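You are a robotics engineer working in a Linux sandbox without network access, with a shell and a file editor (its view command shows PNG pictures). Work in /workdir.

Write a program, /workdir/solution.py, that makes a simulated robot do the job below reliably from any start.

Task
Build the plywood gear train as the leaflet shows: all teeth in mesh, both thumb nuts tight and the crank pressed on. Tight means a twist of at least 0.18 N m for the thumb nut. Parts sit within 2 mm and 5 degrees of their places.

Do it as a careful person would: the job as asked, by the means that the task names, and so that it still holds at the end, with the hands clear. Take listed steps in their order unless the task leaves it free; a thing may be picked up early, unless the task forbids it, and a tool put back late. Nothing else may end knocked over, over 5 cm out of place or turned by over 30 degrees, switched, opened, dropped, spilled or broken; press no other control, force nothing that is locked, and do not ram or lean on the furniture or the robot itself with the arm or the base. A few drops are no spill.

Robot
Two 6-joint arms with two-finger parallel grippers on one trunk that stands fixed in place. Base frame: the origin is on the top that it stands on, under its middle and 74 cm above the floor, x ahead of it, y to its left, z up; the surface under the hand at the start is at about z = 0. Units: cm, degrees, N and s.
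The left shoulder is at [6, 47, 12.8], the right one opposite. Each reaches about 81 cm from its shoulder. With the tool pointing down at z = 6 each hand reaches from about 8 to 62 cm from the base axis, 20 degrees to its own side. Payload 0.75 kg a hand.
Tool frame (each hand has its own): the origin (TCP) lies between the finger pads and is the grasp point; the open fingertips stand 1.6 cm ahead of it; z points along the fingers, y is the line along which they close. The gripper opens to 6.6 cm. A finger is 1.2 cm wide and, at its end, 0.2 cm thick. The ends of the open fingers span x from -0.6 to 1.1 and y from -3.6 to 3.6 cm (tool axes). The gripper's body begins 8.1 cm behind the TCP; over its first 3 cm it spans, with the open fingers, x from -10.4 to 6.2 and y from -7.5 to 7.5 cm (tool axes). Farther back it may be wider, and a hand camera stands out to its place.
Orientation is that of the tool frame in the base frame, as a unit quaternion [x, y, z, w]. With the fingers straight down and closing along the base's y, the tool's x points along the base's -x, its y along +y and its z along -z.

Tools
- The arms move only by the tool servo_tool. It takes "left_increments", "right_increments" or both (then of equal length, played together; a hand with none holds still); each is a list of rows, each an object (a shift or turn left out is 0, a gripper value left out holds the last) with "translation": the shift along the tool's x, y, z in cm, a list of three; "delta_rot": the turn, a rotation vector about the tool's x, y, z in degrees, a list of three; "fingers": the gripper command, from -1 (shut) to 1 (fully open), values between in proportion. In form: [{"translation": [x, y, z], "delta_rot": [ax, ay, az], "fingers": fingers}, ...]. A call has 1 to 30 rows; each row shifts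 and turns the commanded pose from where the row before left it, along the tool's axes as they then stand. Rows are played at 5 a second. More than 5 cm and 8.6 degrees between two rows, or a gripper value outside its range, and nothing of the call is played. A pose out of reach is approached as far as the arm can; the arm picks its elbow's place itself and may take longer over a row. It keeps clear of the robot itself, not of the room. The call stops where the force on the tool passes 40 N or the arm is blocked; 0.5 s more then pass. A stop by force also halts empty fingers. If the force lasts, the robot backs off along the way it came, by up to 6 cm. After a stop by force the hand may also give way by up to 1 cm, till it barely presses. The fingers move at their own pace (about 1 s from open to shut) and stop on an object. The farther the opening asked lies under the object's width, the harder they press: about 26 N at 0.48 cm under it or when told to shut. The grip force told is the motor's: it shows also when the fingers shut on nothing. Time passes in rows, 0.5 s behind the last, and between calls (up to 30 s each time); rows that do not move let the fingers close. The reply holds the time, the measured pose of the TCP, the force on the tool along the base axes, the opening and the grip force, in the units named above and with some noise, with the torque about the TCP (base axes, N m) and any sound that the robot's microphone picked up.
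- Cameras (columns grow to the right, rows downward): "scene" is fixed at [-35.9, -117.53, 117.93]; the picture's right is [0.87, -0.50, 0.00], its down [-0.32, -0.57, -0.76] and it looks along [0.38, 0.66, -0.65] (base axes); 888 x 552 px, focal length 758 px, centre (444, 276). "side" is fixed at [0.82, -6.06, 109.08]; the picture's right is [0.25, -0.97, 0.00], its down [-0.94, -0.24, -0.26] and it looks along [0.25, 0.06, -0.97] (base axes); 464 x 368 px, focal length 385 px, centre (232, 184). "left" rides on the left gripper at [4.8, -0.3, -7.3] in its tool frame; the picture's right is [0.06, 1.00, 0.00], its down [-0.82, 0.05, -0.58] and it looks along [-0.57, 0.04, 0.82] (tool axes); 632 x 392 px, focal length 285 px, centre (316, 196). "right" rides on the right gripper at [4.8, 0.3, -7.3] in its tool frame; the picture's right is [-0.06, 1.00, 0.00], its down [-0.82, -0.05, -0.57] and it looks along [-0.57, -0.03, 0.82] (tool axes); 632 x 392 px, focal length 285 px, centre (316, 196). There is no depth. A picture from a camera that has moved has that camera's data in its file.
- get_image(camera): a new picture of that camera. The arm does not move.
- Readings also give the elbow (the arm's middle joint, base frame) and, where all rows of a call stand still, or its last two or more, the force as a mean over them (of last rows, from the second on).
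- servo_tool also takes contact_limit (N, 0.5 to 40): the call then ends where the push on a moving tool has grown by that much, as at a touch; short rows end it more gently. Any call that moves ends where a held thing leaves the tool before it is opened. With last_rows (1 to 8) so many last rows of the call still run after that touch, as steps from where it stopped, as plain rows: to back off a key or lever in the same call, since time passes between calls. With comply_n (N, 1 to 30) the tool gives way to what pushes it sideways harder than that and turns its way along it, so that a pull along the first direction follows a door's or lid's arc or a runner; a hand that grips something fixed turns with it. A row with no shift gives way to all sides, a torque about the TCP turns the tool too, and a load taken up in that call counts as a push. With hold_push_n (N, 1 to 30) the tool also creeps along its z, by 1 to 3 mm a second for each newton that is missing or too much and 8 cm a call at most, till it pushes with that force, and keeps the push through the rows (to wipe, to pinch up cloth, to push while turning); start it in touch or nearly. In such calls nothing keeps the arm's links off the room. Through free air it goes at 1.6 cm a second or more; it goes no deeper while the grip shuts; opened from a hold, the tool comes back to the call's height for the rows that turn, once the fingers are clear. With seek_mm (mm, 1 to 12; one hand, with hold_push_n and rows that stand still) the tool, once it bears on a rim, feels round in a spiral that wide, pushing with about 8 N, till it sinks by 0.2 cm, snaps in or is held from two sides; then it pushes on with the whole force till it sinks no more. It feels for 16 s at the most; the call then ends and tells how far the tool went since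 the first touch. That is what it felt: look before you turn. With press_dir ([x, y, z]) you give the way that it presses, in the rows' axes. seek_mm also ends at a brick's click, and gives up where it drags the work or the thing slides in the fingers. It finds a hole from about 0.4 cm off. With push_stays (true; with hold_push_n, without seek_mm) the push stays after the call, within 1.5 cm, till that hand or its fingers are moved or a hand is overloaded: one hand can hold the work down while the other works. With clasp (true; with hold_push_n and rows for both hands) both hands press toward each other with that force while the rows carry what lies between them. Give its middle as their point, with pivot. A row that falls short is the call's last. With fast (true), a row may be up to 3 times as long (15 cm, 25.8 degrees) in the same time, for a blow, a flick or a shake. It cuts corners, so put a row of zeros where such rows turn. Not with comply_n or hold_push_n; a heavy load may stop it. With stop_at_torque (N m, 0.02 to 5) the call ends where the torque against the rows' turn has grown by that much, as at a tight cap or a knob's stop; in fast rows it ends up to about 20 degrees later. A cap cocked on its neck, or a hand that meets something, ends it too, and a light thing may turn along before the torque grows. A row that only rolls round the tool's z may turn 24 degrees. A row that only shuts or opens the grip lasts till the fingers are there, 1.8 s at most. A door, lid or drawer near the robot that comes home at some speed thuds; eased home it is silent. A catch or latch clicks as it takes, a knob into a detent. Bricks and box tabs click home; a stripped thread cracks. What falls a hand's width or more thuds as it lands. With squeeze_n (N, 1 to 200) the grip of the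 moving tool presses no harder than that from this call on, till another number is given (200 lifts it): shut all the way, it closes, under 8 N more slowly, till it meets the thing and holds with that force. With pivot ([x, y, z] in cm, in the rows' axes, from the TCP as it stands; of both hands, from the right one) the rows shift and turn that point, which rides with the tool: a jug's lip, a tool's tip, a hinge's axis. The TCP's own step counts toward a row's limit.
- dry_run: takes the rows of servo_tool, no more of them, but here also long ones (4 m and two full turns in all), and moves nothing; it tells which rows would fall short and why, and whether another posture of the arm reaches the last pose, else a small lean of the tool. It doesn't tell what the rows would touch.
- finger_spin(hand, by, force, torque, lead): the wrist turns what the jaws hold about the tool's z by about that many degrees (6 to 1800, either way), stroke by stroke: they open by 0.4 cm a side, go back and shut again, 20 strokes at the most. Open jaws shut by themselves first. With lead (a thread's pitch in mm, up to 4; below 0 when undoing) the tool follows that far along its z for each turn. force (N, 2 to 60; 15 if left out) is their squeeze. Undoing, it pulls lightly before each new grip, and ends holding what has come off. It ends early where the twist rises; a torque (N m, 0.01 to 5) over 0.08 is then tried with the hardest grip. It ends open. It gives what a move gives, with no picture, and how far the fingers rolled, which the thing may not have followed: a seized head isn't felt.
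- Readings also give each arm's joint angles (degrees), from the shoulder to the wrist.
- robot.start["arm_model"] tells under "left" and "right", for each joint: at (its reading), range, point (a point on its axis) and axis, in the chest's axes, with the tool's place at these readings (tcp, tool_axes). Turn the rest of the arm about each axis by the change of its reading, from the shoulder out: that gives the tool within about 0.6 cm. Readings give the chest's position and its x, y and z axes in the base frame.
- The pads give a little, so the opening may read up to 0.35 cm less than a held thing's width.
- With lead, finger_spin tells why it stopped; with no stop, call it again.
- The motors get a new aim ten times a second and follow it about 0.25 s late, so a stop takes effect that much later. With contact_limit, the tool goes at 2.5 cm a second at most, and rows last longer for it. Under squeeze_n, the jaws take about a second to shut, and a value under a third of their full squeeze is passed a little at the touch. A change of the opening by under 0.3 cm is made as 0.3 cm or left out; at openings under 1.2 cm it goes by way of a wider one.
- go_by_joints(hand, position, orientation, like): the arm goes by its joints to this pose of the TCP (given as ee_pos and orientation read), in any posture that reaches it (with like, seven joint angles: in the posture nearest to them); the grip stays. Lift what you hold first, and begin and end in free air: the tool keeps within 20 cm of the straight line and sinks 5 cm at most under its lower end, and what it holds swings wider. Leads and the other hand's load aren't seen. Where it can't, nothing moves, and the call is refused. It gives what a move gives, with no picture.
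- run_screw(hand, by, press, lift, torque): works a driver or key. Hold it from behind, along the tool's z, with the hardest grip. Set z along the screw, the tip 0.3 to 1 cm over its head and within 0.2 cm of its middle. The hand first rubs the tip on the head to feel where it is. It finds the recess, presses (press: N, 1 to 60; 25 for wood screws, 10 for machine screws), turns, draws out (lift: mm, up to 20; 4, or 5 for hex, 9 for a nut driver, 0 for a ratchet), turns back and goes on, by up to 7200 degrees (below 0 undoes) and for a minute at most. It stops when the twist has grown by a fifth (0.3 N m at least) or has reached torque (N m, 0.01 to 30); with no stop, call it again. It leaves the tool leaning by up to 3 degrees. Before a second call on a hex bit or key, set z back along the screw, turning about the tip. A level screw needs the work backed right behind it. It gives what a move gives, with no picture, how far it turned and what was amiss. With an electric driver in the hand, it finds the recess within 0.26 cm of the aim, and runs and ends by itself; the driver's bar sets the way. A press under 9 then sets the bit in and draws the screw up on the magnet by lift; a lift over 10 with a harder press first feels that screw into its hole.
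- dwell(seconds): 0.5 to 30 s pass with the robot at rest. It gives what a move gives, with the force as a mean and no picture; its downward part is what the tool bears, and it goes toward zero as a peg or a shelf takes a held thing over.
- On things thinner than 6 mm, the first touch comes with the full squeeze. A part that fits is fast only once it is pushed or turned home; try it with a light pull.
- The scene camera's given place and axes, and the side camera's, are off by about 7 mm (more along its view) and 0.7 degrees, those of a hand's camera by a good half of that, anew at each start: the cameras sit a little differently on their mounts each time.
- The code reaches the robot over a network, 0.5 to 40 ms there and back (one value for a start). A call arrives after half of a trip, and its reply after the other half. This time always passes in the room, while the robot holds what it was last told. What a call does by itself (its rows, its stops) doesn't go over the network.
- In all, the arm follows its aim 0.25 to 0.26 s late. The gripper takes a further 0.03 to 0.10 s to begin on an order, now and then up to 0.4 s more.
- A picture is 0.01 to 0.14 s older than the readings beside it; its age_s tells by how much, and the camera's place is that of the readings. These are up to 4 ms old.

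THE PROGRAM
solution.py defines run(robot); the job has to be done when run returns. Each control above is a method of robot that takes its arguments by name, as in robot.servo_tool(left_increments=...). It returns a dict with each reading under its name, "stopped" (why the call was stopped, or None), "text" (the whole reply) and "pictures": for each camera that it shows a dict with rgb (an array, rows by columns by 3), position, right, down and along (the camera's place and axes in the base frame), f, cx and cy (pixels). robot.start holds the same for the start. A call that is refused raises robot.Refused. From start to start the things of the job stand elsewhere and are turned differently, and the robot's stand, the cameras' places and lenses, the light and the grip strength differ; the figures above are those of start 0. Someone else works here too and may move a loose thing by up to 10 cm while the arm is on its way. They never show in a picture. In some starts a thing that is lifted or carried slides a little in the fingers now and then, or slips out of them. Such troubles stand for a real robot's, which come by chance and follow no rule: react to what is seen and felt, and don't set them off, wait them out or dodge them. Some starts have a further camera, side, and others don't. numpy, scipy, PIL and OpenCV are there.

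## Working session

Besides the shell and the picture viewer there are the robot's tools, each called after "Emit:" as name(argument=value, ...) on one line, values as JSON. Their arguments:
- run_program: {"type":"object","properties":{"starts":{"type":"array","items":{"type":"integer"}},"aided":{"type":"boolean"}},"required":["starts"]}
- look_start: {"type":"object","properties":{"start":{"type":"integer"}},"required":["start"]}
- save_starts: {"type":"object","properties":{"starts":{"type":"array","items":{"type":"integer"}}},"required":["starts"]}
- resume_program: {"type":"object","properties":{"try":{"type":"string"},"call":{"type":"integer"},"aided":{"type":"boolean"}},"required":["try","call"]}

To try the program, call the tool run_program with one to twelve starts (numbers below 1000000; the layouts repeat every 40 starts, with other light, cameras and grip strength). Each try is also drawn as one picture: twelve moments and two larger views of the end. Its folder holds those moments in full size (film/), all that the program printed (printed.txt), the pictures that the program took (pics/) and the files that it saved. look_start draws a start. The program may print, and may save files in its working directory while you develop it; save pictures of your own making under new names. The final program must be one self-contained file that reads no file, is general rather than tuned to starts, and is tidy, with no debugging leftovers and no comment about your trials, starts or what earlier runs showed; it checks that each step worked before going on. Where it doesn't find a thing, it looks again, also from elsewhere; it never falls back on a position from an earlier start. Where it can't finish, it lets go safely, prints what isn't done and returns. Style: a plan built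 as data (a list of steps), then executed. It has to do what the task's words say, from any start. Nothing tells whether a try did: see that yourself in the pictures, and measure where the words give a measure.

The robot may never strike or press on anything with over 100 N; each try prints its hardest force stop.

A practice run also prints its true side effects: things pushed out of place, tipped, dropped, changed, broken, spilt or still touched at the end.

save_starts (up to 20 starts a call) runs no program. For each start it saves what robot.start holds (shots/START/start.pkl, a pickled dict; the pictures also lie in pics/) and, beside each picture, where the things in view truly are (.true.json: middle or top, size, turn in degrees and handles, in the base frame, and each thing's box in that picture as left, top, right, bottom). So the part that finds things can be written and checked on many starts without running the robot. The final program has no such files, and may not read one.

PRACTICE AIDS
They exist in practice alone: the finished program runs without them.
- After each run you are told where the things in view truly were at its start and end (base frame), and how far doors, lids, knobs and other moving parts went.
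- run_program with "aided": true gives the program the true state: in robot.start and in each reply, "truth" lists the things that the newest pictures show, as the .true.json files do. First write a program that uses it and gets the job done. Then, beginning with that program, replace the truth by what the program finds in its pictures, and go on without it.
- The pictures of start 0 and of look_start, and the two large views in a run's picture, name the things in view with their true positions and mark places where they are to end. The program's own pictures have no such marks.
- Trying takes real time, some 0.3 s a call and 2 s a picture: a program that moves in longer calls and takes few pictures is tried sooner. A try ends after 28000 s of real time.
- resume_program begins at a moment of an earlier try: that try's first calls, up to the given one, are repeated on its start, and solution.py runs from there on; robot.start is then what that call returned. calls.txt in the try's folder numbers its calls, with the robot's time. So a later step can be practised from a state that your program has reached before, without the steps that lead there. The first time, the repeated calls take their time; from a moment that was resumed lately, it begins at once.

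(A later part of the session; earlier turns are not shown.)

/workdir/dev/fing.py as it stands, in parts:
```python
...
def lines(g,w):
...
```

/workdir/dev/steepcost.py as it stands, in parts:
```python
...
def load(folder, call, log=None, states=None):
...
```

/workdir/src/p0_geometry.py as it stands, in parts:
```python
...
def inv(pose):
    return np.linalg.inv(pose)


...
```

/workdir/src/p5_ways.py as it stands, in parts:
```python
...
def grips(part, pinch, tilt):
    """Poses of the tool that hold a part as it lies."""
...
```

```bash
cd /workdir; cat > /tmp/picks.py <<'E'
import glob, os, json, numpy as np, sys
def tcp(j, side):
    s = 1 if side=='left' else -1
    C = np.array([j['right'], j['down'], j['along']]).T
    c = np.array([[0.06*s,1,0],[-0.82,0.05*s,-0.575],[-0.57,0.035*s,0.82]]).T
    R = C @ np.linalg.inv(c)
    return np.array(j['position']) - R @ np.array([4.8,-0.3*s,-7.3])
for d in sorted(glob.glob('runs/062_start*')):
    fs=sorted(glob.glob(d+'/pics/*.json'), key=lambda f:int(os.path.basename(f).split('_')[0]))
    seq=[]
    for f in fs:
        n,side=os.path.basename(f)[:-5].split('_')
        if side not in('left','right') or int(n)==0: continue
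        p=tcp(json.load(open(f)),side)
        seq.append((int(n),side[0],p))
    print(d,len(seq))
    if d.endswith(tuple(sys.argv[1:])):
        print('  '+' '.join(f"{n}{s}({p[0]:.0f},{p[1]:.0f},{p[2]:.0f})" for n,s,p in seq))
E
python /tmp/picks.py 300 298
```

```text
runs/062_start297 97
runs/062_start298 127
  4r(28,-48,26) 6r(29,-35,26) 8r(28,-22,26) 11r(24,-9,26) 13r(12,-24,26) 17l(28,48,26) 20l(29,35,26) 22l(28,22,26) 24l(24,9,26) 27l(12,24,26) 30l(44,42,25) 32l(44,22,26) 34l(32,16,26) 37l(20,12,26) 39l(14,7,26) 42l(4,22,26) 44l(4,31,26) 47l(24,40,25) 49l(32,54,26) 52l(24,34,26) 56r(44,-42,25) 58r(44,-22,26) 60r(33,-16,26) 63r(20,-12,26) 65r(14,-6,26) 68r(5,-22,26) 70r(5,-30,26) 73r(24,-40,25) 76r(13,-6,7) 78r(14,-7,2) 86r(11,-13,21) 89r(18,-13,8) 91r(18,-14,2) 98r(35,-11,10) 100r(35,-10,9) 106r(36,-10,8) 110r(36,-10,9) 113r(23,-7,8) 115r(23,-7,2) 119r(35,-16,11) 122r(36,-16,10) 126r(36,-16,8) 132r(36,-16,10) 135l(48,31,8) 138l(51,30,2) 143l(35,-4,11) 146l(36,-4,10) 150l(35,-4,9) 156l(35,-4,10) 158l(22,19,9) 160l(23,17,3) 167l(29,-8,9) 169l(29,-8,8) 172l(29,-8,6) 174l(29,-8,6) 180l(29,-8,8) 182l(40,17,8) 184l(40,17,2) 190l(17,1,4) 197r(18,-0,7) 199r(18,-0,2) 203r(36,-11,11) 205r(36,-10,10) 209r(36,-10,9) 212r(36,-10,6) 217r(35,-10,10) 219r(23,-32,8) 221r(23,-33,2) 227r(35,-17,11) 229r(36,-16,10) 234r(36,-16,8) 236r(36,-16,7) 241r(36,-16,10) 244r(41,-47,10) 246r(41,-47,4) 251r(35,1,13) 253r(35,1,13) 263r(35,1,12) 268r(35,1,13) 271r(26,-57,10) 273r(28,-57,4) 278r(35,-22,14) 280r(35,-21,13) 285r(35,-21,11) 291r(35,-21,13) 293r(47,-11,8) 295r(47,-11,3) 301r(35,-10,11) 303r(35,-10,10) 311r(35,-10,8) 314r(35,-10,11) 316r(35,-10,9) 322r(35,-10,8) 328r(35,-10,10) 330r(45,-28,8) 332r(46,-28,2) 339r(20,-0,4) 346l(20,1,7) 348l(21,0,2) 354l(35,2,11) 357l(35,1,10) 361l(35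,1,9) 365l(35,1,11) 368l(35,1,12) 426l(35,1,11) 430r(41,-38,7) 432r(41,-38,2) 438r(35,-22,12) 440r(35,-21,10) 443r(35,-21,9) 447r(35,-21,12) 450r(35,-21,12) 511r(35,-21,11) 515r(27,-47,8) 517r(27,-47,2) 523r(14,-18,4) 531l(13,-12,5) 533l(14,-16,2) 539l(18,-6,5) 545r(17,-6,7) 548r(17,-6,1) 554r(30,-8,9) 556r(29,-8,8) 559r(29,-8,7) 564r(30,-8,9) 568r(29,-8,8) 574r(29,-8,9)
runs/062_start299 108
runs/062_start300 100
  4r(28,-48,26) 6r(29,-35,26) 8r(28,-22,26) 11r(24,-9,26) 13r(12,-24,26) 17l(28,48,26) 20l(29,35,26) 22l(28,22,26) 24l(24,9,26) 27l(12,24,26) 30l(6,13,7) 32l(6,11,2) 38l(34,-5,10) 40l(35,-6,10) 45l(35,-6,8) 51l(34,-6,10) 54l(21,19,8) 56l(21,19,2) 61l(14,2,4) 69r(14,2,7) 71r(14,3,2) 78r(35,-11,11) 80r(35,-11,10) 84r(35,-11,9) 90r(35,-11,10) 94l(45,16,8) 96l(45,16,2) 103l(35,-0,10) 106l(35,-0,10) 110l(35,-0,8) 116l(35,-1,10) 118l(20,29,9) 120l(21,28,3) 125l(29,-3,9) 127l(29,-3,8) 130l(29,-4,7) 132l(29,-4,6) 136l(29,-3,8) 138l(38,33,8) 141l(40,33,3) 148l(34,-5,10) 150l(35,-6,11) 155l(35,-6,9) 157l(35,-6,7) 163l(35,-6,11) 167r(19,-4,8) 169r(19,-3,2) 175r(35,-11,11) 177r(35,-11,10) 181r(35,-11,9) 183r(35,-11,7) 187r(35,-11,10) 189r(51,-9,10) 191r(53,-7,5) 198r(35,6,15) 200r(35,5,13) 204r(35,6,12) 210r(35,6,13) 212r(31,-25,11) 214r(32,-24,5) 220r(35,-16,14) 222r(35,-16,13) 225r(35,-16,12) 230r(35,-16,13) 232r(46,-8,8) 235r(47,-7,3) 242r(35,-5,11) 244r(35,-5,10) 249r(35,-5,8) 255r(35,-5,10) 257r(38,-23,8) 259r(38,-23,2) 264r(20,-0,4) 270l(20,-0,7) 273l(20,-1,2) 279l(35,6,12) 281l(35,6,10) 286l(35,6,9) 291l(35,6,12) 294l(35,6,12) 354l(35,6,11) 358r(53,-24,7) 360r(52,-23,2) 365r(35,-16,12) 367r(35,-16,10) 371r(35,-16,9) 375r(35,-16,12) 379r(35,-16,12) 435r(35,-16,12) 438r(21,-18,7) 440r(20,-20,2) 446r(14,-4,5) 451r(14,-3,8) 453r(14,-3,2) 459r(29,-3,10) 461r(29,-3,8) 465r(29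,-3,7) 470r(29,-2,10) 473r(29,-3,9) 479r(29,-3,9)
runs/062_start301 120
runs/062_start302 109
runs/062_start303 106
runs/062_start304 106
runs/062_start305 103
runs/062_start306 114
runs/062_start307 113
runs/062_start329 100
```

```bash
cd /workdir; cat >> /tmp/picks.py <<'E'
    hits=[i for i,(n,s,p) in enumerate(seq) if i>9 and 18.5<p[2]<23.5]
    groups=[i for i in hits if i-1 not in hits]
    for i in groups:
        print('   search:',' '.join(f"{n}{s}({p[0]:.0f},{p[1]:.0f},{p[2]:.0f})" for n,s,p in seq[max(i-5,0):i+6]))
E
python /tmp/picks.py none
```

```text
runs/062_start297 97
runs/062_start298 127
   search: 68r(5,-22,26) 70r(5,-30,26) 73r(24,-40,25) 76r(13,-6,7) 78r(14,-7,2) 86r(11,-13,21) 89r(18,-13,8) 91r(18,-14,2) 98r(35,-11,10) 100r(35,-10,9) 106r(36,-10,8)
runs/062_start299 108
runs/062_start300 100
runs/062_start301 120
runs/062_start302 109
runs/062_start303 106
   search: 153l(35,4,8) 155l(35,4,6) 160l(35,5,10) 164r(26,-16,8) 166r(26,-15,2) 174r(21,-19,21) 176r(18,-12,8) 178r(18,-12,2) 185r(35,-1,11) 187r(35,-0,10) 193r(35,-0,9)
runs/062_start304 106
   search: 139l(25,-3,7) 141l(25,-3,6) 147l(25,-3,8) 149l(42,21,8) 151l(42,20,2) 159l(35,25,21) 161l(48,15,8) 163l(49,14,2) 168l(30,-5,10) 170l(31,-5,10) 174l(31,-5,9)
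runs/062_start305 103
runs/062_start306 114
   search: 237r(35,-11,13) 242r(35,-11,11) 247r(35,-11,12) 249r(50,-7,8) 251r(49,-5,2) 265r(41,-9,21) 267r(49,-7,8) 270r(49,-5,3) 274r(35,-2,11) 276r(35,-3,10) 283r(35,-3,8)
   search: 327l(35,11,12) 330l(35,11,12) 391l(35,11,12) 394r(27,-37,8) 396r(27,-37,2) 404r(20,-38,21) 406r(33,-31,8) 408r(33,-31,2) 414r(35,-11,11) 416r(35,-11,10) 421r(35,-11,9)
   search: 426r(35,-10,12) 429r(35,-10,12) 487r(35,-11,11) 489r(41,-23,7) 491r(38,-24,1) 500r(30,-23,21) 503r(10,-11,8) 505r(11,-12,2) 512r(11,-6,4) 517r(14,-3,6) 520r(12,-4,1)
runs/062_start307 113
runs/062_start329 100
```

```bash
cd /workdir; python - <<'E'
from PIL import Image, ImageDraw
ev=[(298,['076_right','078_right','086_right','091_right']),
    (303,['164_right','166_right','174_right','178_right']),
    (304,['149_left','151_left','159_left','163_left']),
    (306,['249_right','251_right','265_right','270_right']),
    (306,['394_right','396_right','404_right','408_right']),
    (306,['489_right','491_right','500_right','505_right'])]
W,H=420,260
im=Image.new('RGB',(4*W,6*H))
for r,(s,ns) in enumerate(ev):
    for c,n in enumerate(ns):
        p=Image.open(f'runs/062_start{s}/pics/{n}.png').convert('RGB').resize((W,H),Image.LANCZOS)
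        ImageDraw.Draw(p).text((5,5),f'{s} {n}',fill=(255,0,255))
        im.paste(p,(c*W,r*H))
im.save('/workdir/check_062_events.png')
E
```

```text
(no output)
```

View /workdir/check_062_events.png

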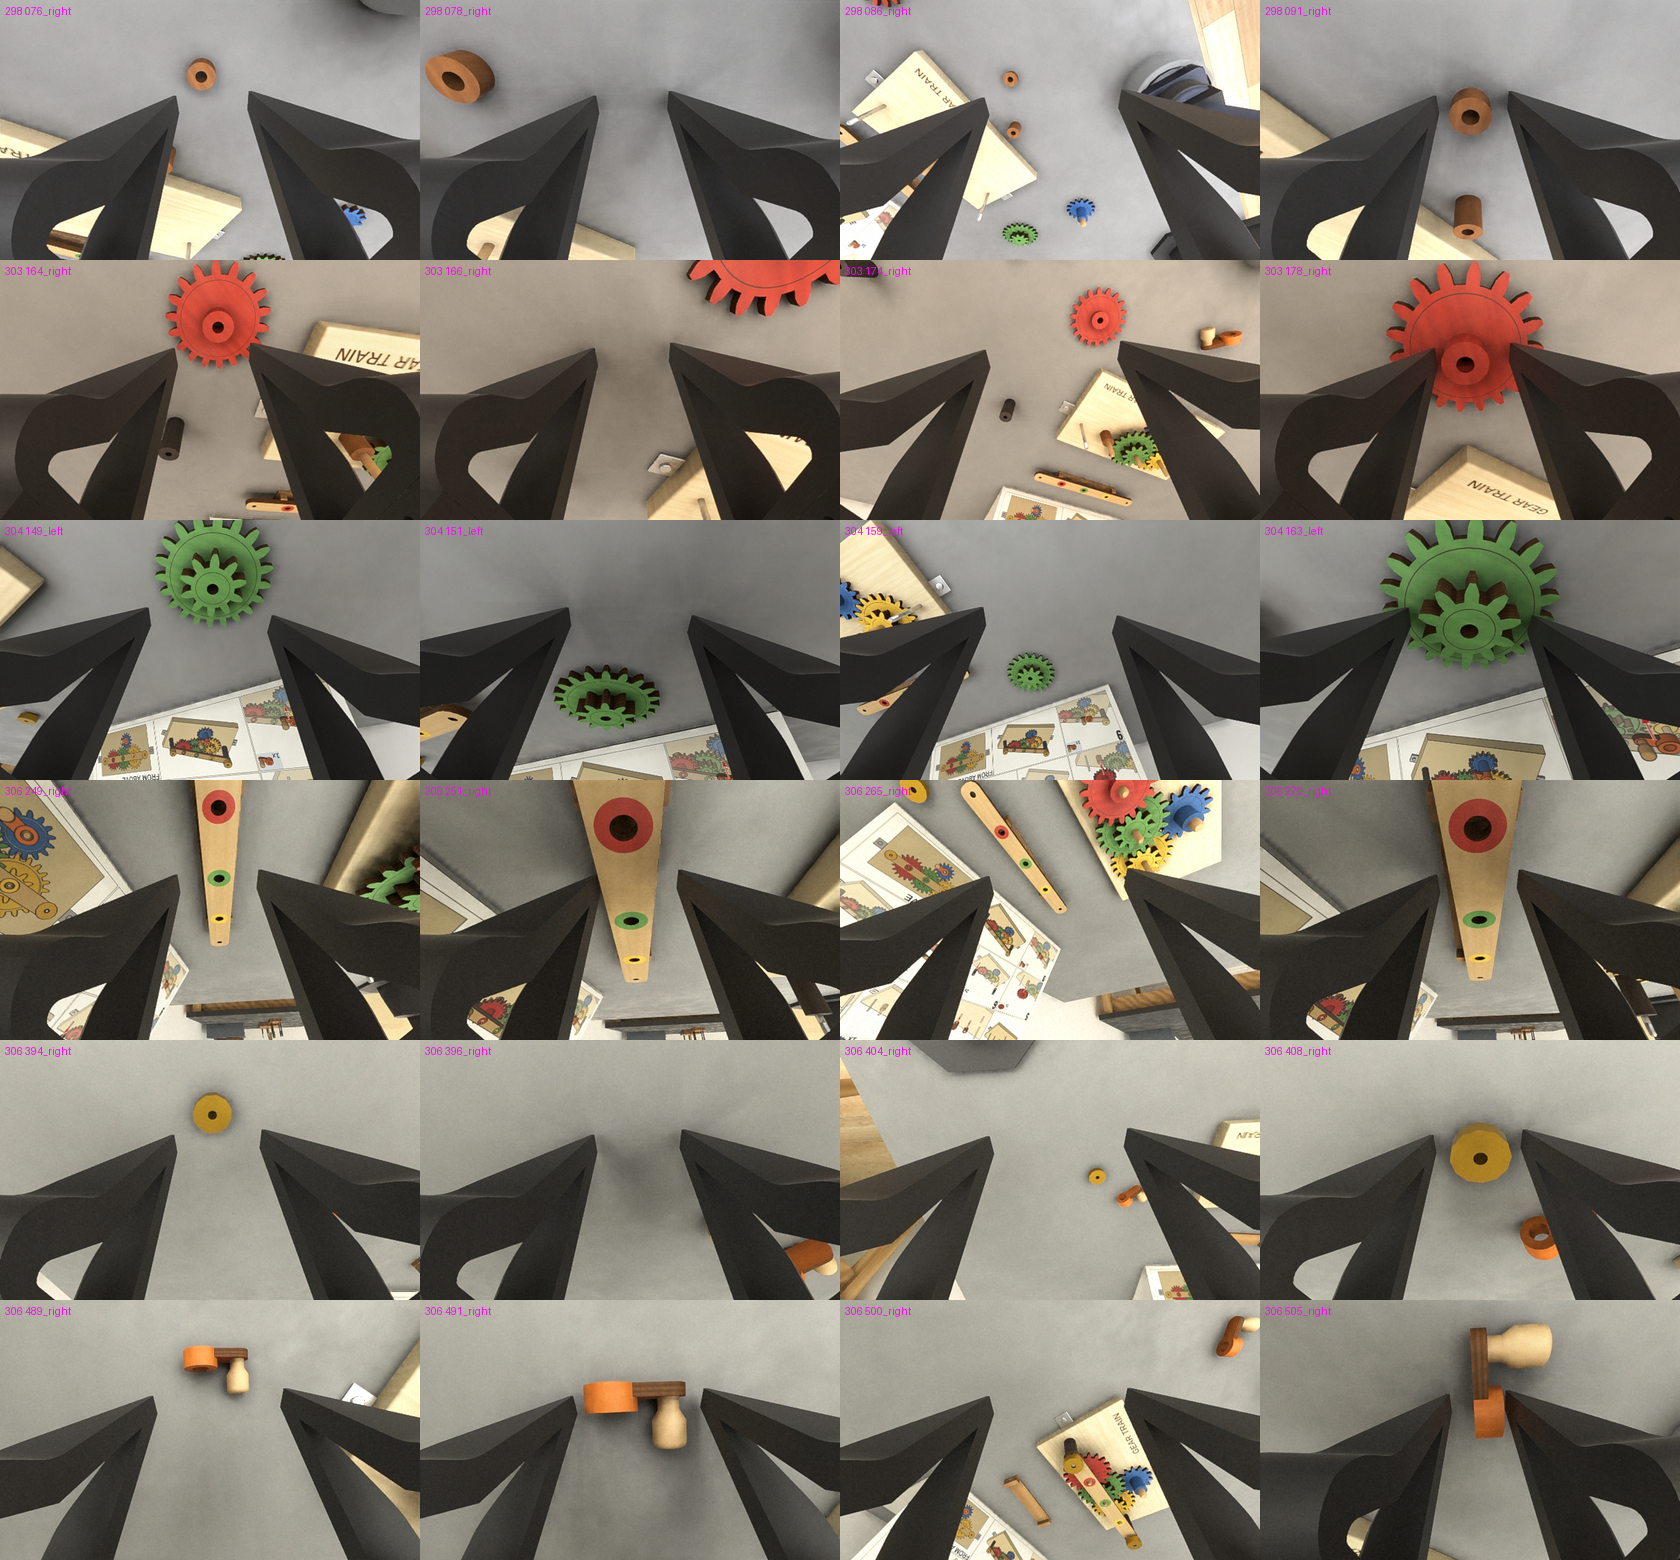

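```bash
cd /workdir; python - <<'E'
import glob, os
d='runs/062_start306'
calls=[l.split() for l in open(d+'/calls.txt')]
fs=sorted(glob.glob(d+'/pics/*.png'), key=lambda f:int(os.path.basename(f).split('_')[0]))
fs=[f for f in fs if not os.path.basename(f).startswith('000')]
imgs=[c for c in calls if c[3]=='get_image']
print(len(fs),len(imgs))
m={int(c[0]):os.path.basename(f) for c,f in zip(imgs,fs)}
for lo,hi in (('249','270'),('489','512')):
    a=[k for k,v in m.items() if v.startswith(lo)][0]; b=[k for k,v in m.items() if v.startswith(hi)][0]
    for c in calls[a-2:b]: print(*c, m.get(int(c[0]),''))
    print()
E
ls runs/062_start306/film; sed -n 538,657p solution.py; ls src; cat src/build.py
```

```text
114 114
216 270.3 s servo_tool 
217 270.3 s get_image 249_right.png
218 271.9 s servo_tool 
219 271.9 s get_image 251_right.png
220 273.0 s servo_tool 
221 273.9 s servo_tool 
222 275.1 s servo_tool 
223 276.2 s servo_tool 
224 277.4 s servo_tool 
225 279.1 s servo_tool 
226 280.2 s servo_tool 
227 281.2 s servo_tool 
228 281.9 s servo_tool 
229 282.8 s servo_tool 
230 283.8 s servo_tool 
231 285.7 s servo_tool 
232 285.7 s get_image 265_right.png
233 288.7 s servo_tool 
234 288.7 s get_image 267_right.png
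235 291.1 s servo_tool 
236 291.1 s get_image 270_right.png

439 667.0 s servo_tool 
440 667.0 s get_image 489_right.png
441 669.1 s servo_tool 
442 669.1 s get_image 491_right.png
443 671.1 s servo_tool 
444 672.0 s servo_tool 
445 675.4 s servo_tool 
446 676.5 s servo_tool 
447 677.5 s servo_tool 
448 678.2 s servo_tool 
449 679.1 s servo_tool 
450 681.1 s servo_tool 
451 681.1 s get_image 500_right.png
452 689.1 s servo_tool 
453 689.2 s get_image 503_right.png
454 692.0 s servo_tool 
455 692.0 s get_image 505_right.png
456 694.5 s servo_tool 
457 695.6 s servo_tool 
458 696.5 s servo_tool 
459 697.6 s servo_tool 
460 698.6 s servo_tool 
461 704.1 s servo_tool 
462 704.2 s get_image 512_right.png

00_0s.png
01_44s.png
02_69s.png
03_106s.png
04_148s.png
05_210s.png
06_262s.png
07_360s.png
08_500s.png
09_653s.png
10_726s.png
11_812s.png
def crank_body():
    return [rod(1.2, 0, 1.2, "orange", bore=0.61),
            Prism([(0.9, 0.8), (0.9, -0.8), *half_round(2.7, 0, 0.8, 0)], (0, 0.6), EITHER, "burnt", spacing=0.15),
            rod(0.49, 0.6, 1.17, "knob", at=(2.7, 0)),
            Lathe([(0.49, 1.17), (0.8, 1.7), (0.8, 2.77), (0.6, 2.98)], "knob", at=(2.7, 0))]


PLATE = [block((-10.2, 5.19), (-13, 14), (-PLATE_TOP, 0), "plate", rounding=0.2),
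         *(Lathe([(0.4, 0), (0.4, tip - 0.32), (0.2, tip)], "wood", at=(x, y)) for x, y, tip in AXLES.values()),
         *(rod(0.29, 0, tip, EITHER, at=(x, y)) for x, y, tip in STUDS.values())]
PLATE_TABS = [block((-4, -1), (-15.8, 16.8), (-PLATE_TOP, -1))]
BRIDGE_REST = [block((-1.5, 1.5), span, (-1.4, top)) for span, top in
               (((-7.5, 7.5), -0.9), ((-7.5, -5.5), 0), ((5.5, 7.5), 0))]
LEAFLET = [block((0.45 * height, 20), (-22, 22), (0, height + 3)) for height in range(0, 27, 3)]
UPRIGHT = np.eye(4)
FULL_OPENING = 6.6


@dataclass
class Pinch:
    """A way to hold a part."""
    width: float          # between the pads
    heights: tuple        # the lowest and the highest at which they hold it, above what it lies on
    yaws: tuple = tuple(range(0, 360, 15))  # ways the hand may face that hold it alike, from its x or its fallen bore
    at: tuple = (0, 0, 0)                   # the middle of the grip, in the part's frame
    stance: int = 1                         # in which the part is taken so
    across: float = 0.28                    # the middle of the grip along the tool's x
    flips: bool = False                     # whether the part's lower end becomes its top
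    cost: float = 0                         # by how much it is worse than the best way

    @property
    def opening(self):
        """With which the hand comes and goes."""
        return min(self.width + 1.5, FULL_OPENING)


@dataclass(eq=False)
class Kind:
    """A kind of part. Its frame lies on its underside, in its bore."""
    name: str
    body: list
    marks: list                # (colour, point); the first is the middle of the patch by which it is found
    patch: float               # area of that patch, cm2
    pinches: list
    period: float = 0          # turn after which it looks the same; 0 if it is round
    rests: tuple = (UPRIGHT,)  # ways it may lie on a level top
    spills: tuple = ()         # further ways in which it may come to rest after a fall
    reversible: bool = False   # whether its two ends are alike
    bores: tuple = ((0, 0, 0),)  # that go onto the pegs first

    @property
    def radius(self):
        return max(solid.radius + length(solid.pose[:2, 3]) for solid in self.body)

    @property
    def height(self):
        return max(solid.span[1] for solid in self.body)

    @property
    def end_for_end(self):
        return frame(self.height * Z, turn(Y, 180))

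    @cached_property
    def points(self):
        return np.vstack([carry(solid.pose, solid.points[::1 + len(solid.points) // 40] + height * Z)
                          for solid in self.body for height in solid.span])


def disc_marks(colour, radius):
    return [(colour, (0, 0, 0.8))] + [(name, distance * out + 0.5 * Z) for out in radial(np.arange(16) * np.pi / 8)
                                      for name, distance in ((colour, radius), ("table", radius + 1.3))]


def on_its_side(radius, roll=0):
    return frame((0, 0, radius), turn(X, 90) @ turn(Z, roll))


def fallen(width, low, yaws, at, flips=False):
    """Pinches for a part that lies on its side."""
    return [Pinch(width, (low, low + 1.8), (yaw,), at, stance=0, flips=flips) for yaw in yaws]


def tube_kind(name, height, bore, colour, patch, lowest):
    middle, end = Z * height / 2, Z * min(0.8, 0.35 * height)
    pinches = [Pinch(2.0, (lowest, height)), *fallen(height, 0.25, (90, 270), middle),
               *fallen(2.0, 0.25, (0, 180), 2 * middle - end), *fallen(2.0, 0.25, (0, 180), end, flips=True)]
    return Kind(name, [rod(1.0, 0, height, colour, bore=bore, top=BRIGHTER)], [(colour, middle)], patch, pinches,
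                spills=(on_its_side(1),), reversible=True)


BY_TEETH, BY_HUB = Pinch(4.55, (0.85, 1.8), tuple(range(0, 360, 36))), Pinch(2.2, (0.85, 1.8))
BY_FLATS = Pinch(2.75, (0.3, 1.3), tuple(range(0, 360, 30)), across=0)  # a nut has to lie on the wrist's axis
KINDS = {kind.name: kind for kind in (
    tube_kind("short spacer", 1.1, 0.416, "brown", 3.2, 0.25),
    tube_kind("tall spacer", 2.2, 0.416, "brown", 4.2, 0.7),
    tube_kind("pillar", 4.1, 0.33, "black", 6.0, 2.95),
    Kind("yellow gear", double_gear("yellow"), disc_marks("yellow", 3.4), 42, [BY_TEETH], 36),
    Kind("green gear", double_gear("green"), disc_marks("green", 3.4), 42, [BY_TEETH], 36),
    Kind("red gear", [wheel(18, (0, 0.6), "red", "red"), rod(1.1, 0.6, 1.8, None, bore=0.415)],
         disc_marks("red", 3.0), 38, [BY_HUB], 20),
    Kind("blue gear", [wheel(14, (0, 0.6), "blue", "blue"), rod(1.1, 0.6, 3.05, None),
                       Lathe([(0.61, 3.05), (0.61, 3.97), (0.43, 4.3)], EITHER)],
         disc_marks("blue", 2.2), 22, [replace(BY_HUB, heights=(1.3, 2.8))], 360 / 14),
    Kind("bridge", bridge_body(), [("green", (0, -0.5, 0.6)), ("yellow", (0.65, 5.5, 0.6)), ("red", (0.65, -6.1, 0.6)),
                                   ("bridge", (0, 9, 0.6)), ("bridge", (0, -9, 0.6))], 2.0,
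         [Pinch(2.4, (-0.35, 0.6), (yaw,), (0, y, 0), cost=abs(y) / 3)
          for yaw in (90, 270) for y in (0, -2.8, 2.8, -9.3, 9.3)],
         360, (frame((0, 0, 1.4)),), (frame((0, 0, 0.7)), UPRIGHT), bores=((0, 11.2, 0), (0, -11.2, 0))),
    Kind("thumb nut", nut_body(), [("brass", (0, 0, 0.9))], 6.0,
         [BY_FLATS, replace(BY_FLATS, heights=(0.12, 0.9), stance=-1, across=0.28),
          *fallen(2.75, 0.55, (0, 180), (0, 0, 0.9))],
         30, spills=(on_its_side(1.35), frame((0, 0, 1.3), turn(X, 180)))),
    Kind("crank", crank_body(), [("orange", (0, 0, 0.6)), ("orange", (-0.8, 0, 0.6)), ("burnt", (1.9, 0, 0.2)),
                                 ("burnt", (3.1, 0, 0.2)), ("knob", (2.7, 0, 2.7)), ("knob", (2.7, 0, 1.9))], 3.5,
         [*(Pinch(2.4, (0.2, 1.2), (yaw + skew,), cost=abs(skew) / 6) for yaw in (0, 180) for skew in (0, -18, 18)),
          *fallen(4.7, 0.2, (0, 180), (1.15, 0, 1.05)), *fallen(1.2, 0.2, (90, 270), (0, 0, 0.6)),
          *(Pinch(4.7, (2.25, 3), (yaw,), (1.15, 0, 0), stance=-1) for yaw in (90, 270))],
         360, (on_its_side(1.2, -8), on_its_side(1.2, 188), UPRIGHT), (frame((0, 0, 1.62), turn(Y, 208)),)),
)}

build.py
hooks.py
p0_geometry.py
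p1_vision.py
p2_kit.py
p3_arm.py
p4_bench.py
p5_ways.py
p6_job.py
p9_survey_test.py
x_ab.py
x_acc.py
x_crank.py
x_drop.py
x_dry.py
x_end.py
x_high.py
x_jit.py
x_moved.py
x_nut.py
x_plan.py
x_quit.py
x_res.py
x_scr.py
x_skew.py
x_stair.py
x_sway.py
import sys,re
args=sys.argv[1:]; final='final' in args
files=[a for a in args if a.endswith('.py')]
import glob,os
os.chdir('/workdir/src')
base=sorted(f for f in glob.glob('p[0-8]_*.py'))
out=[]
for f in base+files+([] if final else ['hooks.py']):
    t=open(f).read()
    t=re.sub(r'^from p\d_\w+ import \*\n\n?','',t,flags=re.M)
    if final: t=''.join(l for l in t.splitlines(True) if '# DEV' not in l)
    out.append(t.strip('\n'))
open('/workdir/solution.py','w').write('\n\n\n'.join(out)+'\n')
print(sum(t.count('\n') for t in out),'lines')
```

```bash
cd /workdir; sed -n 124,128p solution.py; sed -n 873,912p solution.py; python - <<'E'
import json, numpy as np
for n in ('251','265','491','500'):
    j=json.load(open(f'runs/062_start306/pics/{n}_right.json')); s=-1
    C = np.array([j['right'], j['down'], j['along']]).T
    c = np.array([[0.06*s,1,0],[-0.82,0.05*s,-0.575],[-0.57,0.035*s,0.82]]).T
    R = C @ np.linalg.inv(c)
    p=np.array(j['position']) - R @ np.array([4.8,-0.3*s,-7.3])
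    print(n,p.round(1),'tool x',R[:,0].round(2),'z',R[:,2].round(2))
E
```

```text
def attitude(yaw, tilt=0.0):
    """Axes of a tool that points down; with tilt its fingers point forward, away from its camera."""
    return turn(Z, yaw) @ turn(Y, -tilt) @ DOWN


    def play(self, rows, **options):
        """Plays rows. Returns why they were stopped, if they were."""
        reply = self.note(self.robot.servo_tool(**{self.side + "_increments": rows}, **options))
        if reply["stopped"] or "hold_push_n" in options or self.fell_short:
            self.aim, self.aim_known = self.reading, False
        return reply["stopped"] or ""

    def lead(self, aims, step, opening=None):
        """Takes the motors' aim through poses, in rows of at most so many cm."""
        rows = []
        for aim in aims:
            change = difference(aim, self.aim)
            count = int(max(length(change[:3]) / step, np.degrees(length(change[3:])) / min(2.5 * step, 8))) + 1
            for _ in range(count):
                before, self.aim = self.aim, nudged(self.aim, change / count)
                row = inv(before) @ self.aim
                rows.append({"translation": row[:3, 3].tolist(), "delta_rot": np.degrees(rotvec(row[:3, :3])).tolist()})
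        if opening is not None:
            rows[0].update(finger_row(opening))
        for first in range(0, len(rows), 30):
            stopped = self.play(rows[first:first + 30])
            if stopped:
                raise Trouble(f"the {self.side} arm was stopped: {stopped}")
            if self.fell_short and max(np.divide(apart(self.reading, aims[-1]), (2, 8))) > 1:
                raise Trouble(f"the {self.side} arm cannot get where it is to go")

    def move(self, *poses, step=3.6, opening=None):
        """Goes through poses and comes to rest at the last, aiming ahead by what friction holds the joints back."""
        readings, aims = [self.reading], []
        for pose in poses:
            readings += self.route(readings[-1], self.reading_for(pose), step)
        lag = self.posture.joint_motion(self.aim, self.reading)
        for last, reading in zip(readings, readings[1:]):
            posture = Posture(self.shoulder, reading)
            motion = posture.joint_motion(reading, last)
            lag = np.clip(np.where(np.abs(motion) > 0.001, np.sign(motion), lag), -posture.play, posture.play)
            aims.append(nudged(reading, posture.jacobian @ lag))
        self.lead(aims + aims[-1:] * int(step > 1.2), 4.8, opening)
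        if apart(readings[0], readings[-1])[0] > (8 if self.aim_known else 1.8):
            self.aim, self.aim_known = nudged(self.reading, posture.jacobian @ (0.8 * lag)), True
251 [49.2 -4.6  2.4] tool x [-0.11 -0.94 -0.32] z [ 0.07  0.32 -0.94]
265 [40.7 -9.1 20.9] tool x [-0.5  -0.84 -0.23] z [ 0.16  0.17 -0.97]
491 [ 38.3 -24.4   1.4] tool x [-0.73 -0.5   0.48] z [-0.35 -0.32 -0.88]
500 [ 30.2 -23.3  20.7] tool x [-0.51 -0.85  0.1 ] z [ 0.   -0.11 -0.99]
```

```bash
cd /workdir; cp solution.py final_keep.py; cat > solution.py <<'E'
def run(robot):
    print(robot.start["stopped"])
    print(robot.start["text"][:1500])
    robot.get_image(camera="right")
    robot.get_image(camera="scene")
E
```

```text
(no output)
```

Emit:
resume_program(try="062_start306", call=445)

```text
start 306: the program ran to its end; ended at 675 s after 2 calls; force stops 0; side effects: none; picture: runs/063_start306/film.png
truly, at the start (base frame, cm): short spacer middle [22.9, 38.5, 0.6], turned -144.0 degrees; tall spacer middle [20.3, 33.4, 1.1], turned 62.0 degrees; black pillar middle [15.7, -19.3, 2.1], turned -92.0 degrees; black pillar middle [16.9, -28.6, 2.1], turned 101.0 degrees; blue gear middle [30.7, 32.8, 2.2], turned 23.0 degrees; yellow gear middle [47.9, 19.9, 0.9], turned 92.0 degrees; green gear middle [59.4, 32.2, 0.9], turned -126.0 degrees; red gear middle [26.5, -25.9, 0.9], turned 125.0 degrees; gear bridge middle [50.3, -2.2, 1.7], turned -97.0 degrees; thumb nut middle [54.6, -17.8, 0.7], turned -7.0 degrees; thumb nut middle [26.8, -36.9, 0.7], turned -105.0 degrees; orange crank middle [38.0, -24.8, 1.0], turned 125.0 degrees; bridge rest middle [50.3, -2.2, 0.7], turned -97.0 degrees; leaflet middle [68.7, 2.2, 13.3], turned -92.0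 degrees
truly, at the end (base frame, cm): short spacer middle [35.0, -0.5, 2.4], turned -155.0 degrees; tall spacer middle [35.0, -6.1, 2.9], turned -34.0 degrees; black pillar middle [35.0, 11.2, 3.9], turned -92.0 degrees; black pillar middle [35.0, -11.2, 3.9], turned 139.0 degrees; blue gear middle [29.1, 2.1, 4.0], turned 25.0 degrees; yellow gear middle [35.0, 5.5, 2.7], turned 96.0 degrees; green gear middle [35.0, -0.5, 3.8], turned -155.0 degrees; red gear middle [35.0, -6.1, 4.9], turned 157.0 degrees; gear bridge middle [35.0, 0.0, 6.2], turned -90.0 degrees; thumb nut middle [35.0, 11.2, 7.2], turned 66.0 degrees; thumb nut middle [35.0, -11.2, 7.2], turned -67.0 degrees; orange crank middle [8.9, -12.5, 1.0], turned -128.0 degrees; bridge rest middle [50.3, -2.2, 0.7], turned -97.0 degrees; leaflet middle [68.7, 2.2, 13.3], turned -92.0 degrees
stopped in row 12 (right hand): the held thing left the tool; the commanded pose is now the measured one
time_s: 675.4
left_ee_pos: [27.43, 46.64, 21.95]
left_orientation: [-0.017, 0.999, -0.031, 0.008]
left_contact_force: [0.0, -0.5, 0.8]
left_moment: [0.02, -0.04, 0.0]
left_width: 4.26
left_grip_force: 0.1
left_joint angles: [-2.4, -28.1, 0.0, 118.5, 3.7, 88.8, -0.6]
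left_elbow: [-2.89, 46.61, 42.1]
right_ee_pos: [33.73, -17.29, 14.38]
right_orientation: [-0.58, 0.782, 0.017, -0.226]
right_contact_force: [5.0, 5.9, 2.6]
right_moment: [-0.15, 0.03, -0.06]
right_width: 0.0
right_grip_force: 23.0
right_joint angles: [44.4, 28.4, 0.0, 69.4, 5.5, 107.9, -28.3]
right_elbow: [19.89, -33.4, 36.42]
right joints allow a turn about the tool's z of: [200.0, -140.0]
chest position: [0.02, -0.01, 12.8]
chest axes: [[1.0, 0.0, 0.0], [0.0, 1.0, 0.0], [0.0, 0.0, 1.0]]
heard: thud
stopped in row 12 (right hand): the held thing left the tool; the commanded pose is now the measured one
```

Emit:
resume_program(try="062_start306", call=226)

```text
start 306: the program ran to its end; ended at 280 s after 2 calls; force stops 0; side effects: none; picture: runs/064_start306/film.png
truly, at the start (base frame, cm): short spacer middle [22.9, 38.5, 0.6], turned -144.0 degrees; tall spacer middle [20.3, 33.4, 1.1], turned 62.0 degrees; black pillar middle [15.7, -19.3, 2.1], turned -92.0 degrees; black pillar middle [16.9, -28.6, 2.1], turned 101.0 degrees; blue gear middle [30.7, 32.8, 2.2], turned 23.0 degrees; yellow gear middle [47.9, 19.9, 0.9], turned 92.0 degrees; green gear middle [59.4, 32.2, 0.9], turned -126.0 degrees; red gear middle [26.5, -25.9, 0.9], turned 125.0 degrees; gear bridge middle [50.3, -2.2, 1.7], turned -97.0 degrees; thumb nut middle [54.6, -17.8, 0.7], turned -7.0 degrees; thumb nut middle [26.8, -36.9, 0.7], turned -105.0 degrees; orange crank middle [38.0, -24.8, 1.0], turned 125.0 degrees; bridge rest middle [50.3, -2.2, 0.7], turned -97.0 degrees; leaflet middle [68.7, 2.2, 13.3], turned -92.0 degrees
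truly, at the end (base frame, cm): short spacer middle [35.0, -0.5, 2.4], turned -155.0 degrees; tall spacer middle [35.0, -6.1, 2.9], turned -34.0 degrees; black pillar middle [35.0, 11.2, 3.9], turned -92.0 degrees; black pillar middle [35.0, -11.2, 3.9], turned 139.0 degrees; blue gear middle [29.1, 2.1, 4.0], turned 25.0 degrees; yellow gear middle [35.0, 5.5, 2.7], turned 96.0 degrees; green gear middle [35.0, -0.5, 3.8], turned -155.0 degrees; red gear middle [35.0, -6.1, 4.9], turned 157.0 degrees; gear bridge middle [49.9, -2.6, 1.7], turned -95.0 degrees; thumb nut middle [54.6, -17.8, 0.7], turned -7.0 degrees; thumb nut middle [26.8, -36.9, 0.7], turned -105.0 degrees; orange crank middle [38.0, -24.8, 1.0], turned 125.0 degrees; bridge rest middle [50.3, -2.2, 0.7], turned -97.0 degrees; leaflet middle [68.7, 2.2, 13.3], turned -92.0 degrees
None
time_s: 280.2
left_ee_pos: [28.01, 46.68, 21.83]
left_orientation: [-0.012, 0.999, -0.03, 0.0]
left_contact_force: [1.3, -0.6, 1.1]
left_mean force: [1.46, -0.42, 0.24]
left_moment: [0.0, 0.04, 0.03]
left_width: 3.37
left_grip_force: 0.0
left_joint angles: [-2.3, -26.4, 0.0, 117.4, 3.4, 89.0, -1.0]
left_elbow: [-2.0, 46.71, 42.3]
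right_ee_pos: [44.08, -3.17, 10.8]
right_orientation: [-0.666, 0.729, 0.098, 0.125]
right_contact_force: [-9.1, -8.6, -3.5]
right_mean force: [-9.13, -9.12, -2.79]
right_moment: [0.06, -0.12, -0.02]
right_width: 0.0
right_grip_force: 26.1
right_joint angles: [45.5, 37.6, 0.0, 58.5, 11.1, 69.1, -41.9]
right_elbow: [22.1, -30.6, 32.9]
right joints allow a turn about the tool's z of: [210.0, -130.0]
chest position: [0.02, -0.01, 12.8]
chest axes: [[1.0, 0.0, 0.0], [0.0, 1.0, 0.0], [0.0, 0.0, 1.0]]
```

```bash
cd /workdir; cp final_keep.py solution.py; cmp solution.py src_bak_062/final.py && echo restored; ls -t runs | head -3
```

```text
restored
064_start306
063_start306
062_start306
```

```bash
cd /workdir; cmp solution.py runs/062_start306/solution.py && echo "solution.py is the version that ran in 062"; ls runs/063_start306/pics; cat src/hooks.py | head -80; echo; grep -h -i "left the tool" runs/0[45]*/printed.txt runs/06[01]*/printed.txt | head -20
```

```text
solution.py is the version that ran in 062
496_right.json
496_right.png
497_scene.json
497_scene.png
# DEV hooks
import pickle as _pickle, time as _time, traceback as _tb
_plain_run = run
class _Logged:
    def __init__(s, robot):
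        s.r, s.start, s.Refused, s.log = robot, robot.start, robot.Refused, [('start', {}, _strip(robot.start))]
        s.t, s.ov, s.lines = 0, {}, []
    def __getattr__(s, name):
        def call(**kw):
            try: reply = getattr(s.r, name)(**kw)
            except s.r.Refused as e:
                s.log.append((name, kw, {'refused': str(e)})); LOG('REFUSED', name, e); raise
            s.log.append((name, kw, _strip(reply))); s.t = reply.get('time_s', s.t)
            odd = {k: v for k, v in reply.items() if not k.startswith(('left', 'right', 'chest', 'text', 'pict', 'stopp', 'time', 'truth', 'taken', 'stops so', 'the '))}
            odd.pop('taken', 0); odd.pop('stops so far', 0)
            if odd: LOG('HEARD', odd)
            if 'out of reach' in reply['text']: LOG('REACH', reply['text'].split('out of reach')[1][38:130])
            if reply.get('stopped'): LOG('STOPPED', name, reply['stopped'])
            return reply
        return call
def _strip(reply):
    return {k: ({c: {a: b for a, b in p.items() if a != 'rgb'} for c, p in v.items()} if k == 'pictures' else v) for k, v in reply.items()}
def _log(*a):
    _ROBOT.lines.append(f'[{len(_ROBOT.log) - 1} {_ROBOT.t:.0f}s] ' + ' '.join(str(x) for x in a))
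def _mark(tag, view, fit, kind):
    if tag not in ('sight', 'plate0') and hasattr(fit, 'debug'):
        _ROBOT.ov.setdefault(len(_ROBOT.log) - 1, []).append((tag, np.float32(fit.debug[0]), fit.debug[1]))
def run(robot):
    global _ROBOT
    np.set_printoptions(precision=2, suppress=True, linewidth=200)
    _ROBOT = _Logged(robot); LOGS[:] = [_log]; HOOK[:] = [_mark]
    try: _plain_run(_ROBOT)
    except Exception: LOG(_tb.format_exc()); print(_tb.format_exc()[-400:])
    finally:
        print(sum('TROUBLE' in l for l in _ROBOT.lines), 'troubles')
        LOG('END cpu', round(_time.process_time()))
        _pickle.dump(_ROBOT.log, open('log.pkl', 'wb')); _pickle.dump(_ROBOT.ov, open('ov.pkl', 'wb'))
        open('dbg.txt', 'w').write('\n'.join(_ROBOT.lines) + '\n')
_states = {}
def _dump(job, label):
    P = lambda p: (p.kind.name, p.pose, p.trust)
    b = job.bench
    _states[len(_ROBOT.log) - 1 + _BASE[0]] = _pickle.dumps(dict(label=label, stirred=[k.name for k in b.stirred], plate=b.plate, leaflet=b.leaflet, rest=b.rest, loose=[P(p) for p in b.loose], noted=[P(p) for p in b.noted if p not in b.loose], mounted=[P(p) for p in b.mounted],
        out=[a.side for a in job.out], arms=[dict(mis=dict(a.misreading.__dict__), mount=a.mount, white=a.white, aim=a.aim, hold=a.hold, held=a.held and P(a.held)) for a in job.arms]))
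    _pickle.dump(_states, open('states.pkl', 'wb')); LOG('STATE', len(_ROBOT.log) - 1 + _BASE[0], label)
_BASE = [0]
def _wrap(name):
    plain = getattr(Job, name)
    def method(job, *a):
        if job.bench.plate is not None: _dump(job, f'{name} {a[-1]}')
        return plain(job, *a)
    setattr(Job, name, method)
for _n in ('mount', 'place', 'tighten', 'press'):
    if hasattr(Job, _n): _wrap(_n)
def resumed(robot, folder, call):
    s = _pickle.loads(_pickle.load(open(f'/workdir/runs/{folder}/states.pkl', 'rb'))[call]); _BASE[0] = call
    robot.start = {**robot.dwell(seconds=0.5), 'pictures': _pickle.load(open('/workdir/shots/0/start.pkl', 'rb'))['pictures']}
    job = Job(robot); b = job.bench; P = lambda p: Part(KINDS[p[0]], *p[1:])
    b.plate, b.leaflet, b.rest, b.loose, b.mounted = s['plate'], s['leaflet'], s['rest'], [P(p) for p in s['loose']], [P(p) for p in s['mounted']]
    b.noted = b.loose + [P(p) for p in s.get('noted', [])]
    b.stirred = {KINDS[n] for n in s.get('stirred', [])}
    job.out = [a for a in job.arms if a.side in s['out']]
    for a, d in zip(job.arms, s['arms']):
        a.misreading.__dict__.update(d['mis']); a.mount, a.white, a.aim, a.hold, a.held = d['mount'], d['white'], d['aim'], d['hold'], d['held'] and P(d['held'])
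    return job
```

View /workdir/runs/063_start306/film.png

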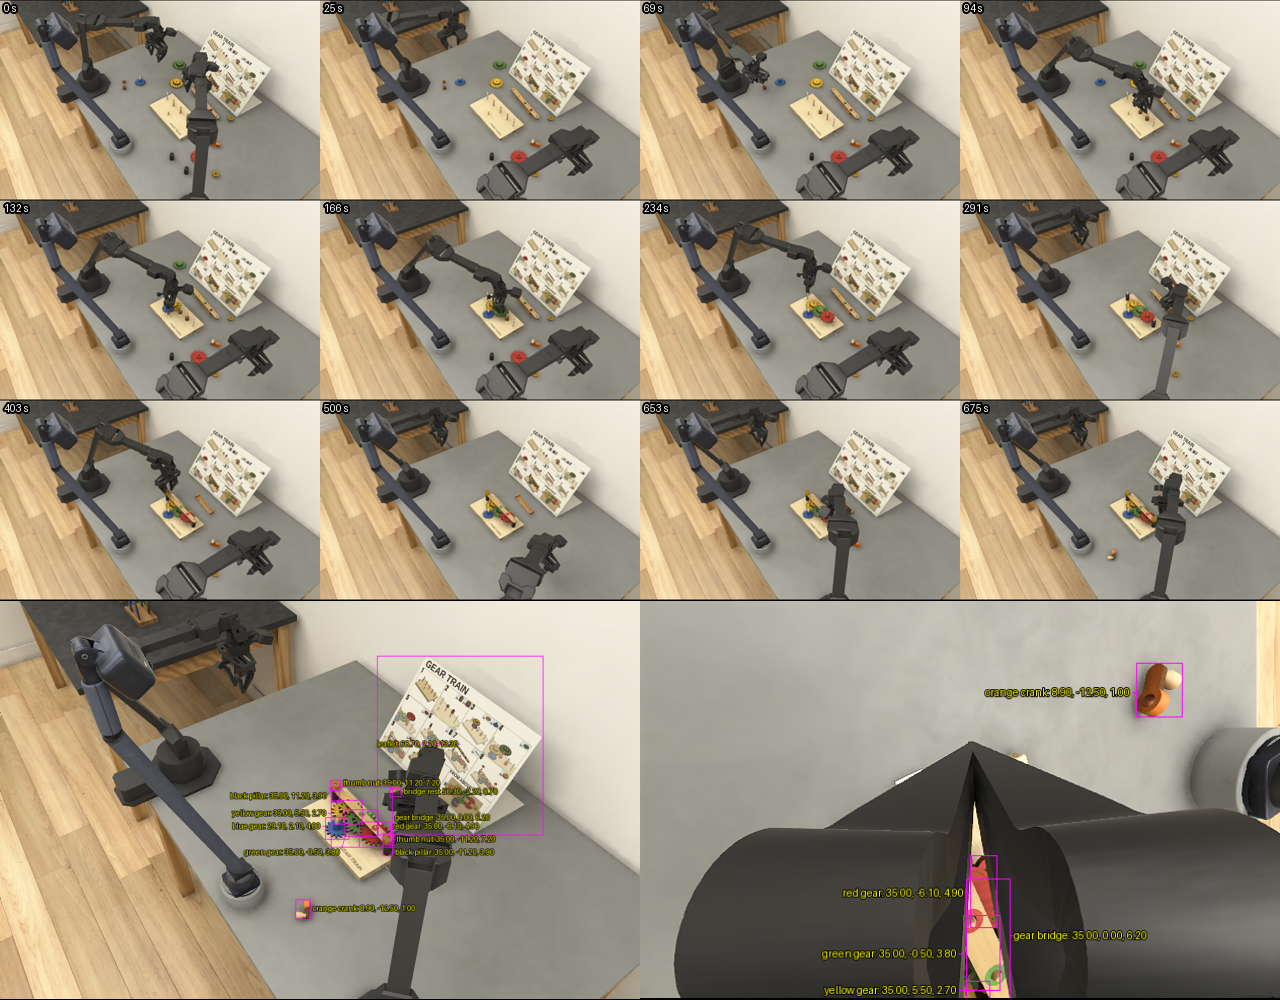

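```bash
cd /workdir; ls runs/*/dbg.txt | wc -l; python - <<'E'
import glob, pickle, collections, re
slips=collections.Counter(); grips=collections.Counter(); n=0; lines=[]
for f in sorted(glob.glob('runs/0[3-6]*/log.pkl')):
    try: log=pickle.load(open(f,'rb'))
    except Exception as e: continue
    n+=1
    width={'left':None,'right':None}; last={'left':6.6,'right':6.6}
    for i,(name,kw,r) in enumerate(log):
        for side in width:
            rows=kw.get(side+'_increments')
            w=r.get(side+'_width')
            if rows and w is not None:
                if len(rows)<=2 and rows[0].get('fingers')==-1:
                    width[side]=w
                    grips[round(w*2)/2]+=1
                if r.get('stopped') and 'left the tool' in r['stopped']:
                    k=round((width[side] or 0)*2)/2
                    slips[k]+=1; lines.append((f.split('/')[1],i,side,width[side],r[side+'_ee_pos']))
print(n,'logs')
for k in sorted(grips): print('width',k,'grips',grips[k],'slips',slips[k])
for l in lines:
    if l[3] and l[3]>4: 
        d=open(f'runs/{l[0]}/dbg.txt').read().splitlines()
        st=[x for x in d if 'STATE' in x and int(re.match(r'\[(\d+)',x).group(1))<=l[1]]
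        print(l, st[-1][-45:] if st else '')
E
```

```text
227
165 logs
width 0.0 grips 54 slips 0
width 1.0 grips 34 slips 0
width 1.5 grips 1 slips 0
width 2.0 grips 1146 slips 0
width 2.5 grips 3094 slips 15
width 4.0 grips 1 slips 0
width 4.5 grips 526 slips 4
('030_start29', 123, 'left', 4.35, [28.36, 10.13, 11.75]) place mount the green gear on the middle axle
('031_start34', 142, 'left', 4.37, [41.83, 18.78, 11.29]) place mount the green gear on the middle axle
('055_start253', 157, 'left', 4.4, [32.5, 20.01, 4.39])  place mount the yellow gear on the left axle
('055_start268', 171, 'left', 4.37, [32.9, 18.19, 11.44])  place mount the yellow gear on the left axle
```

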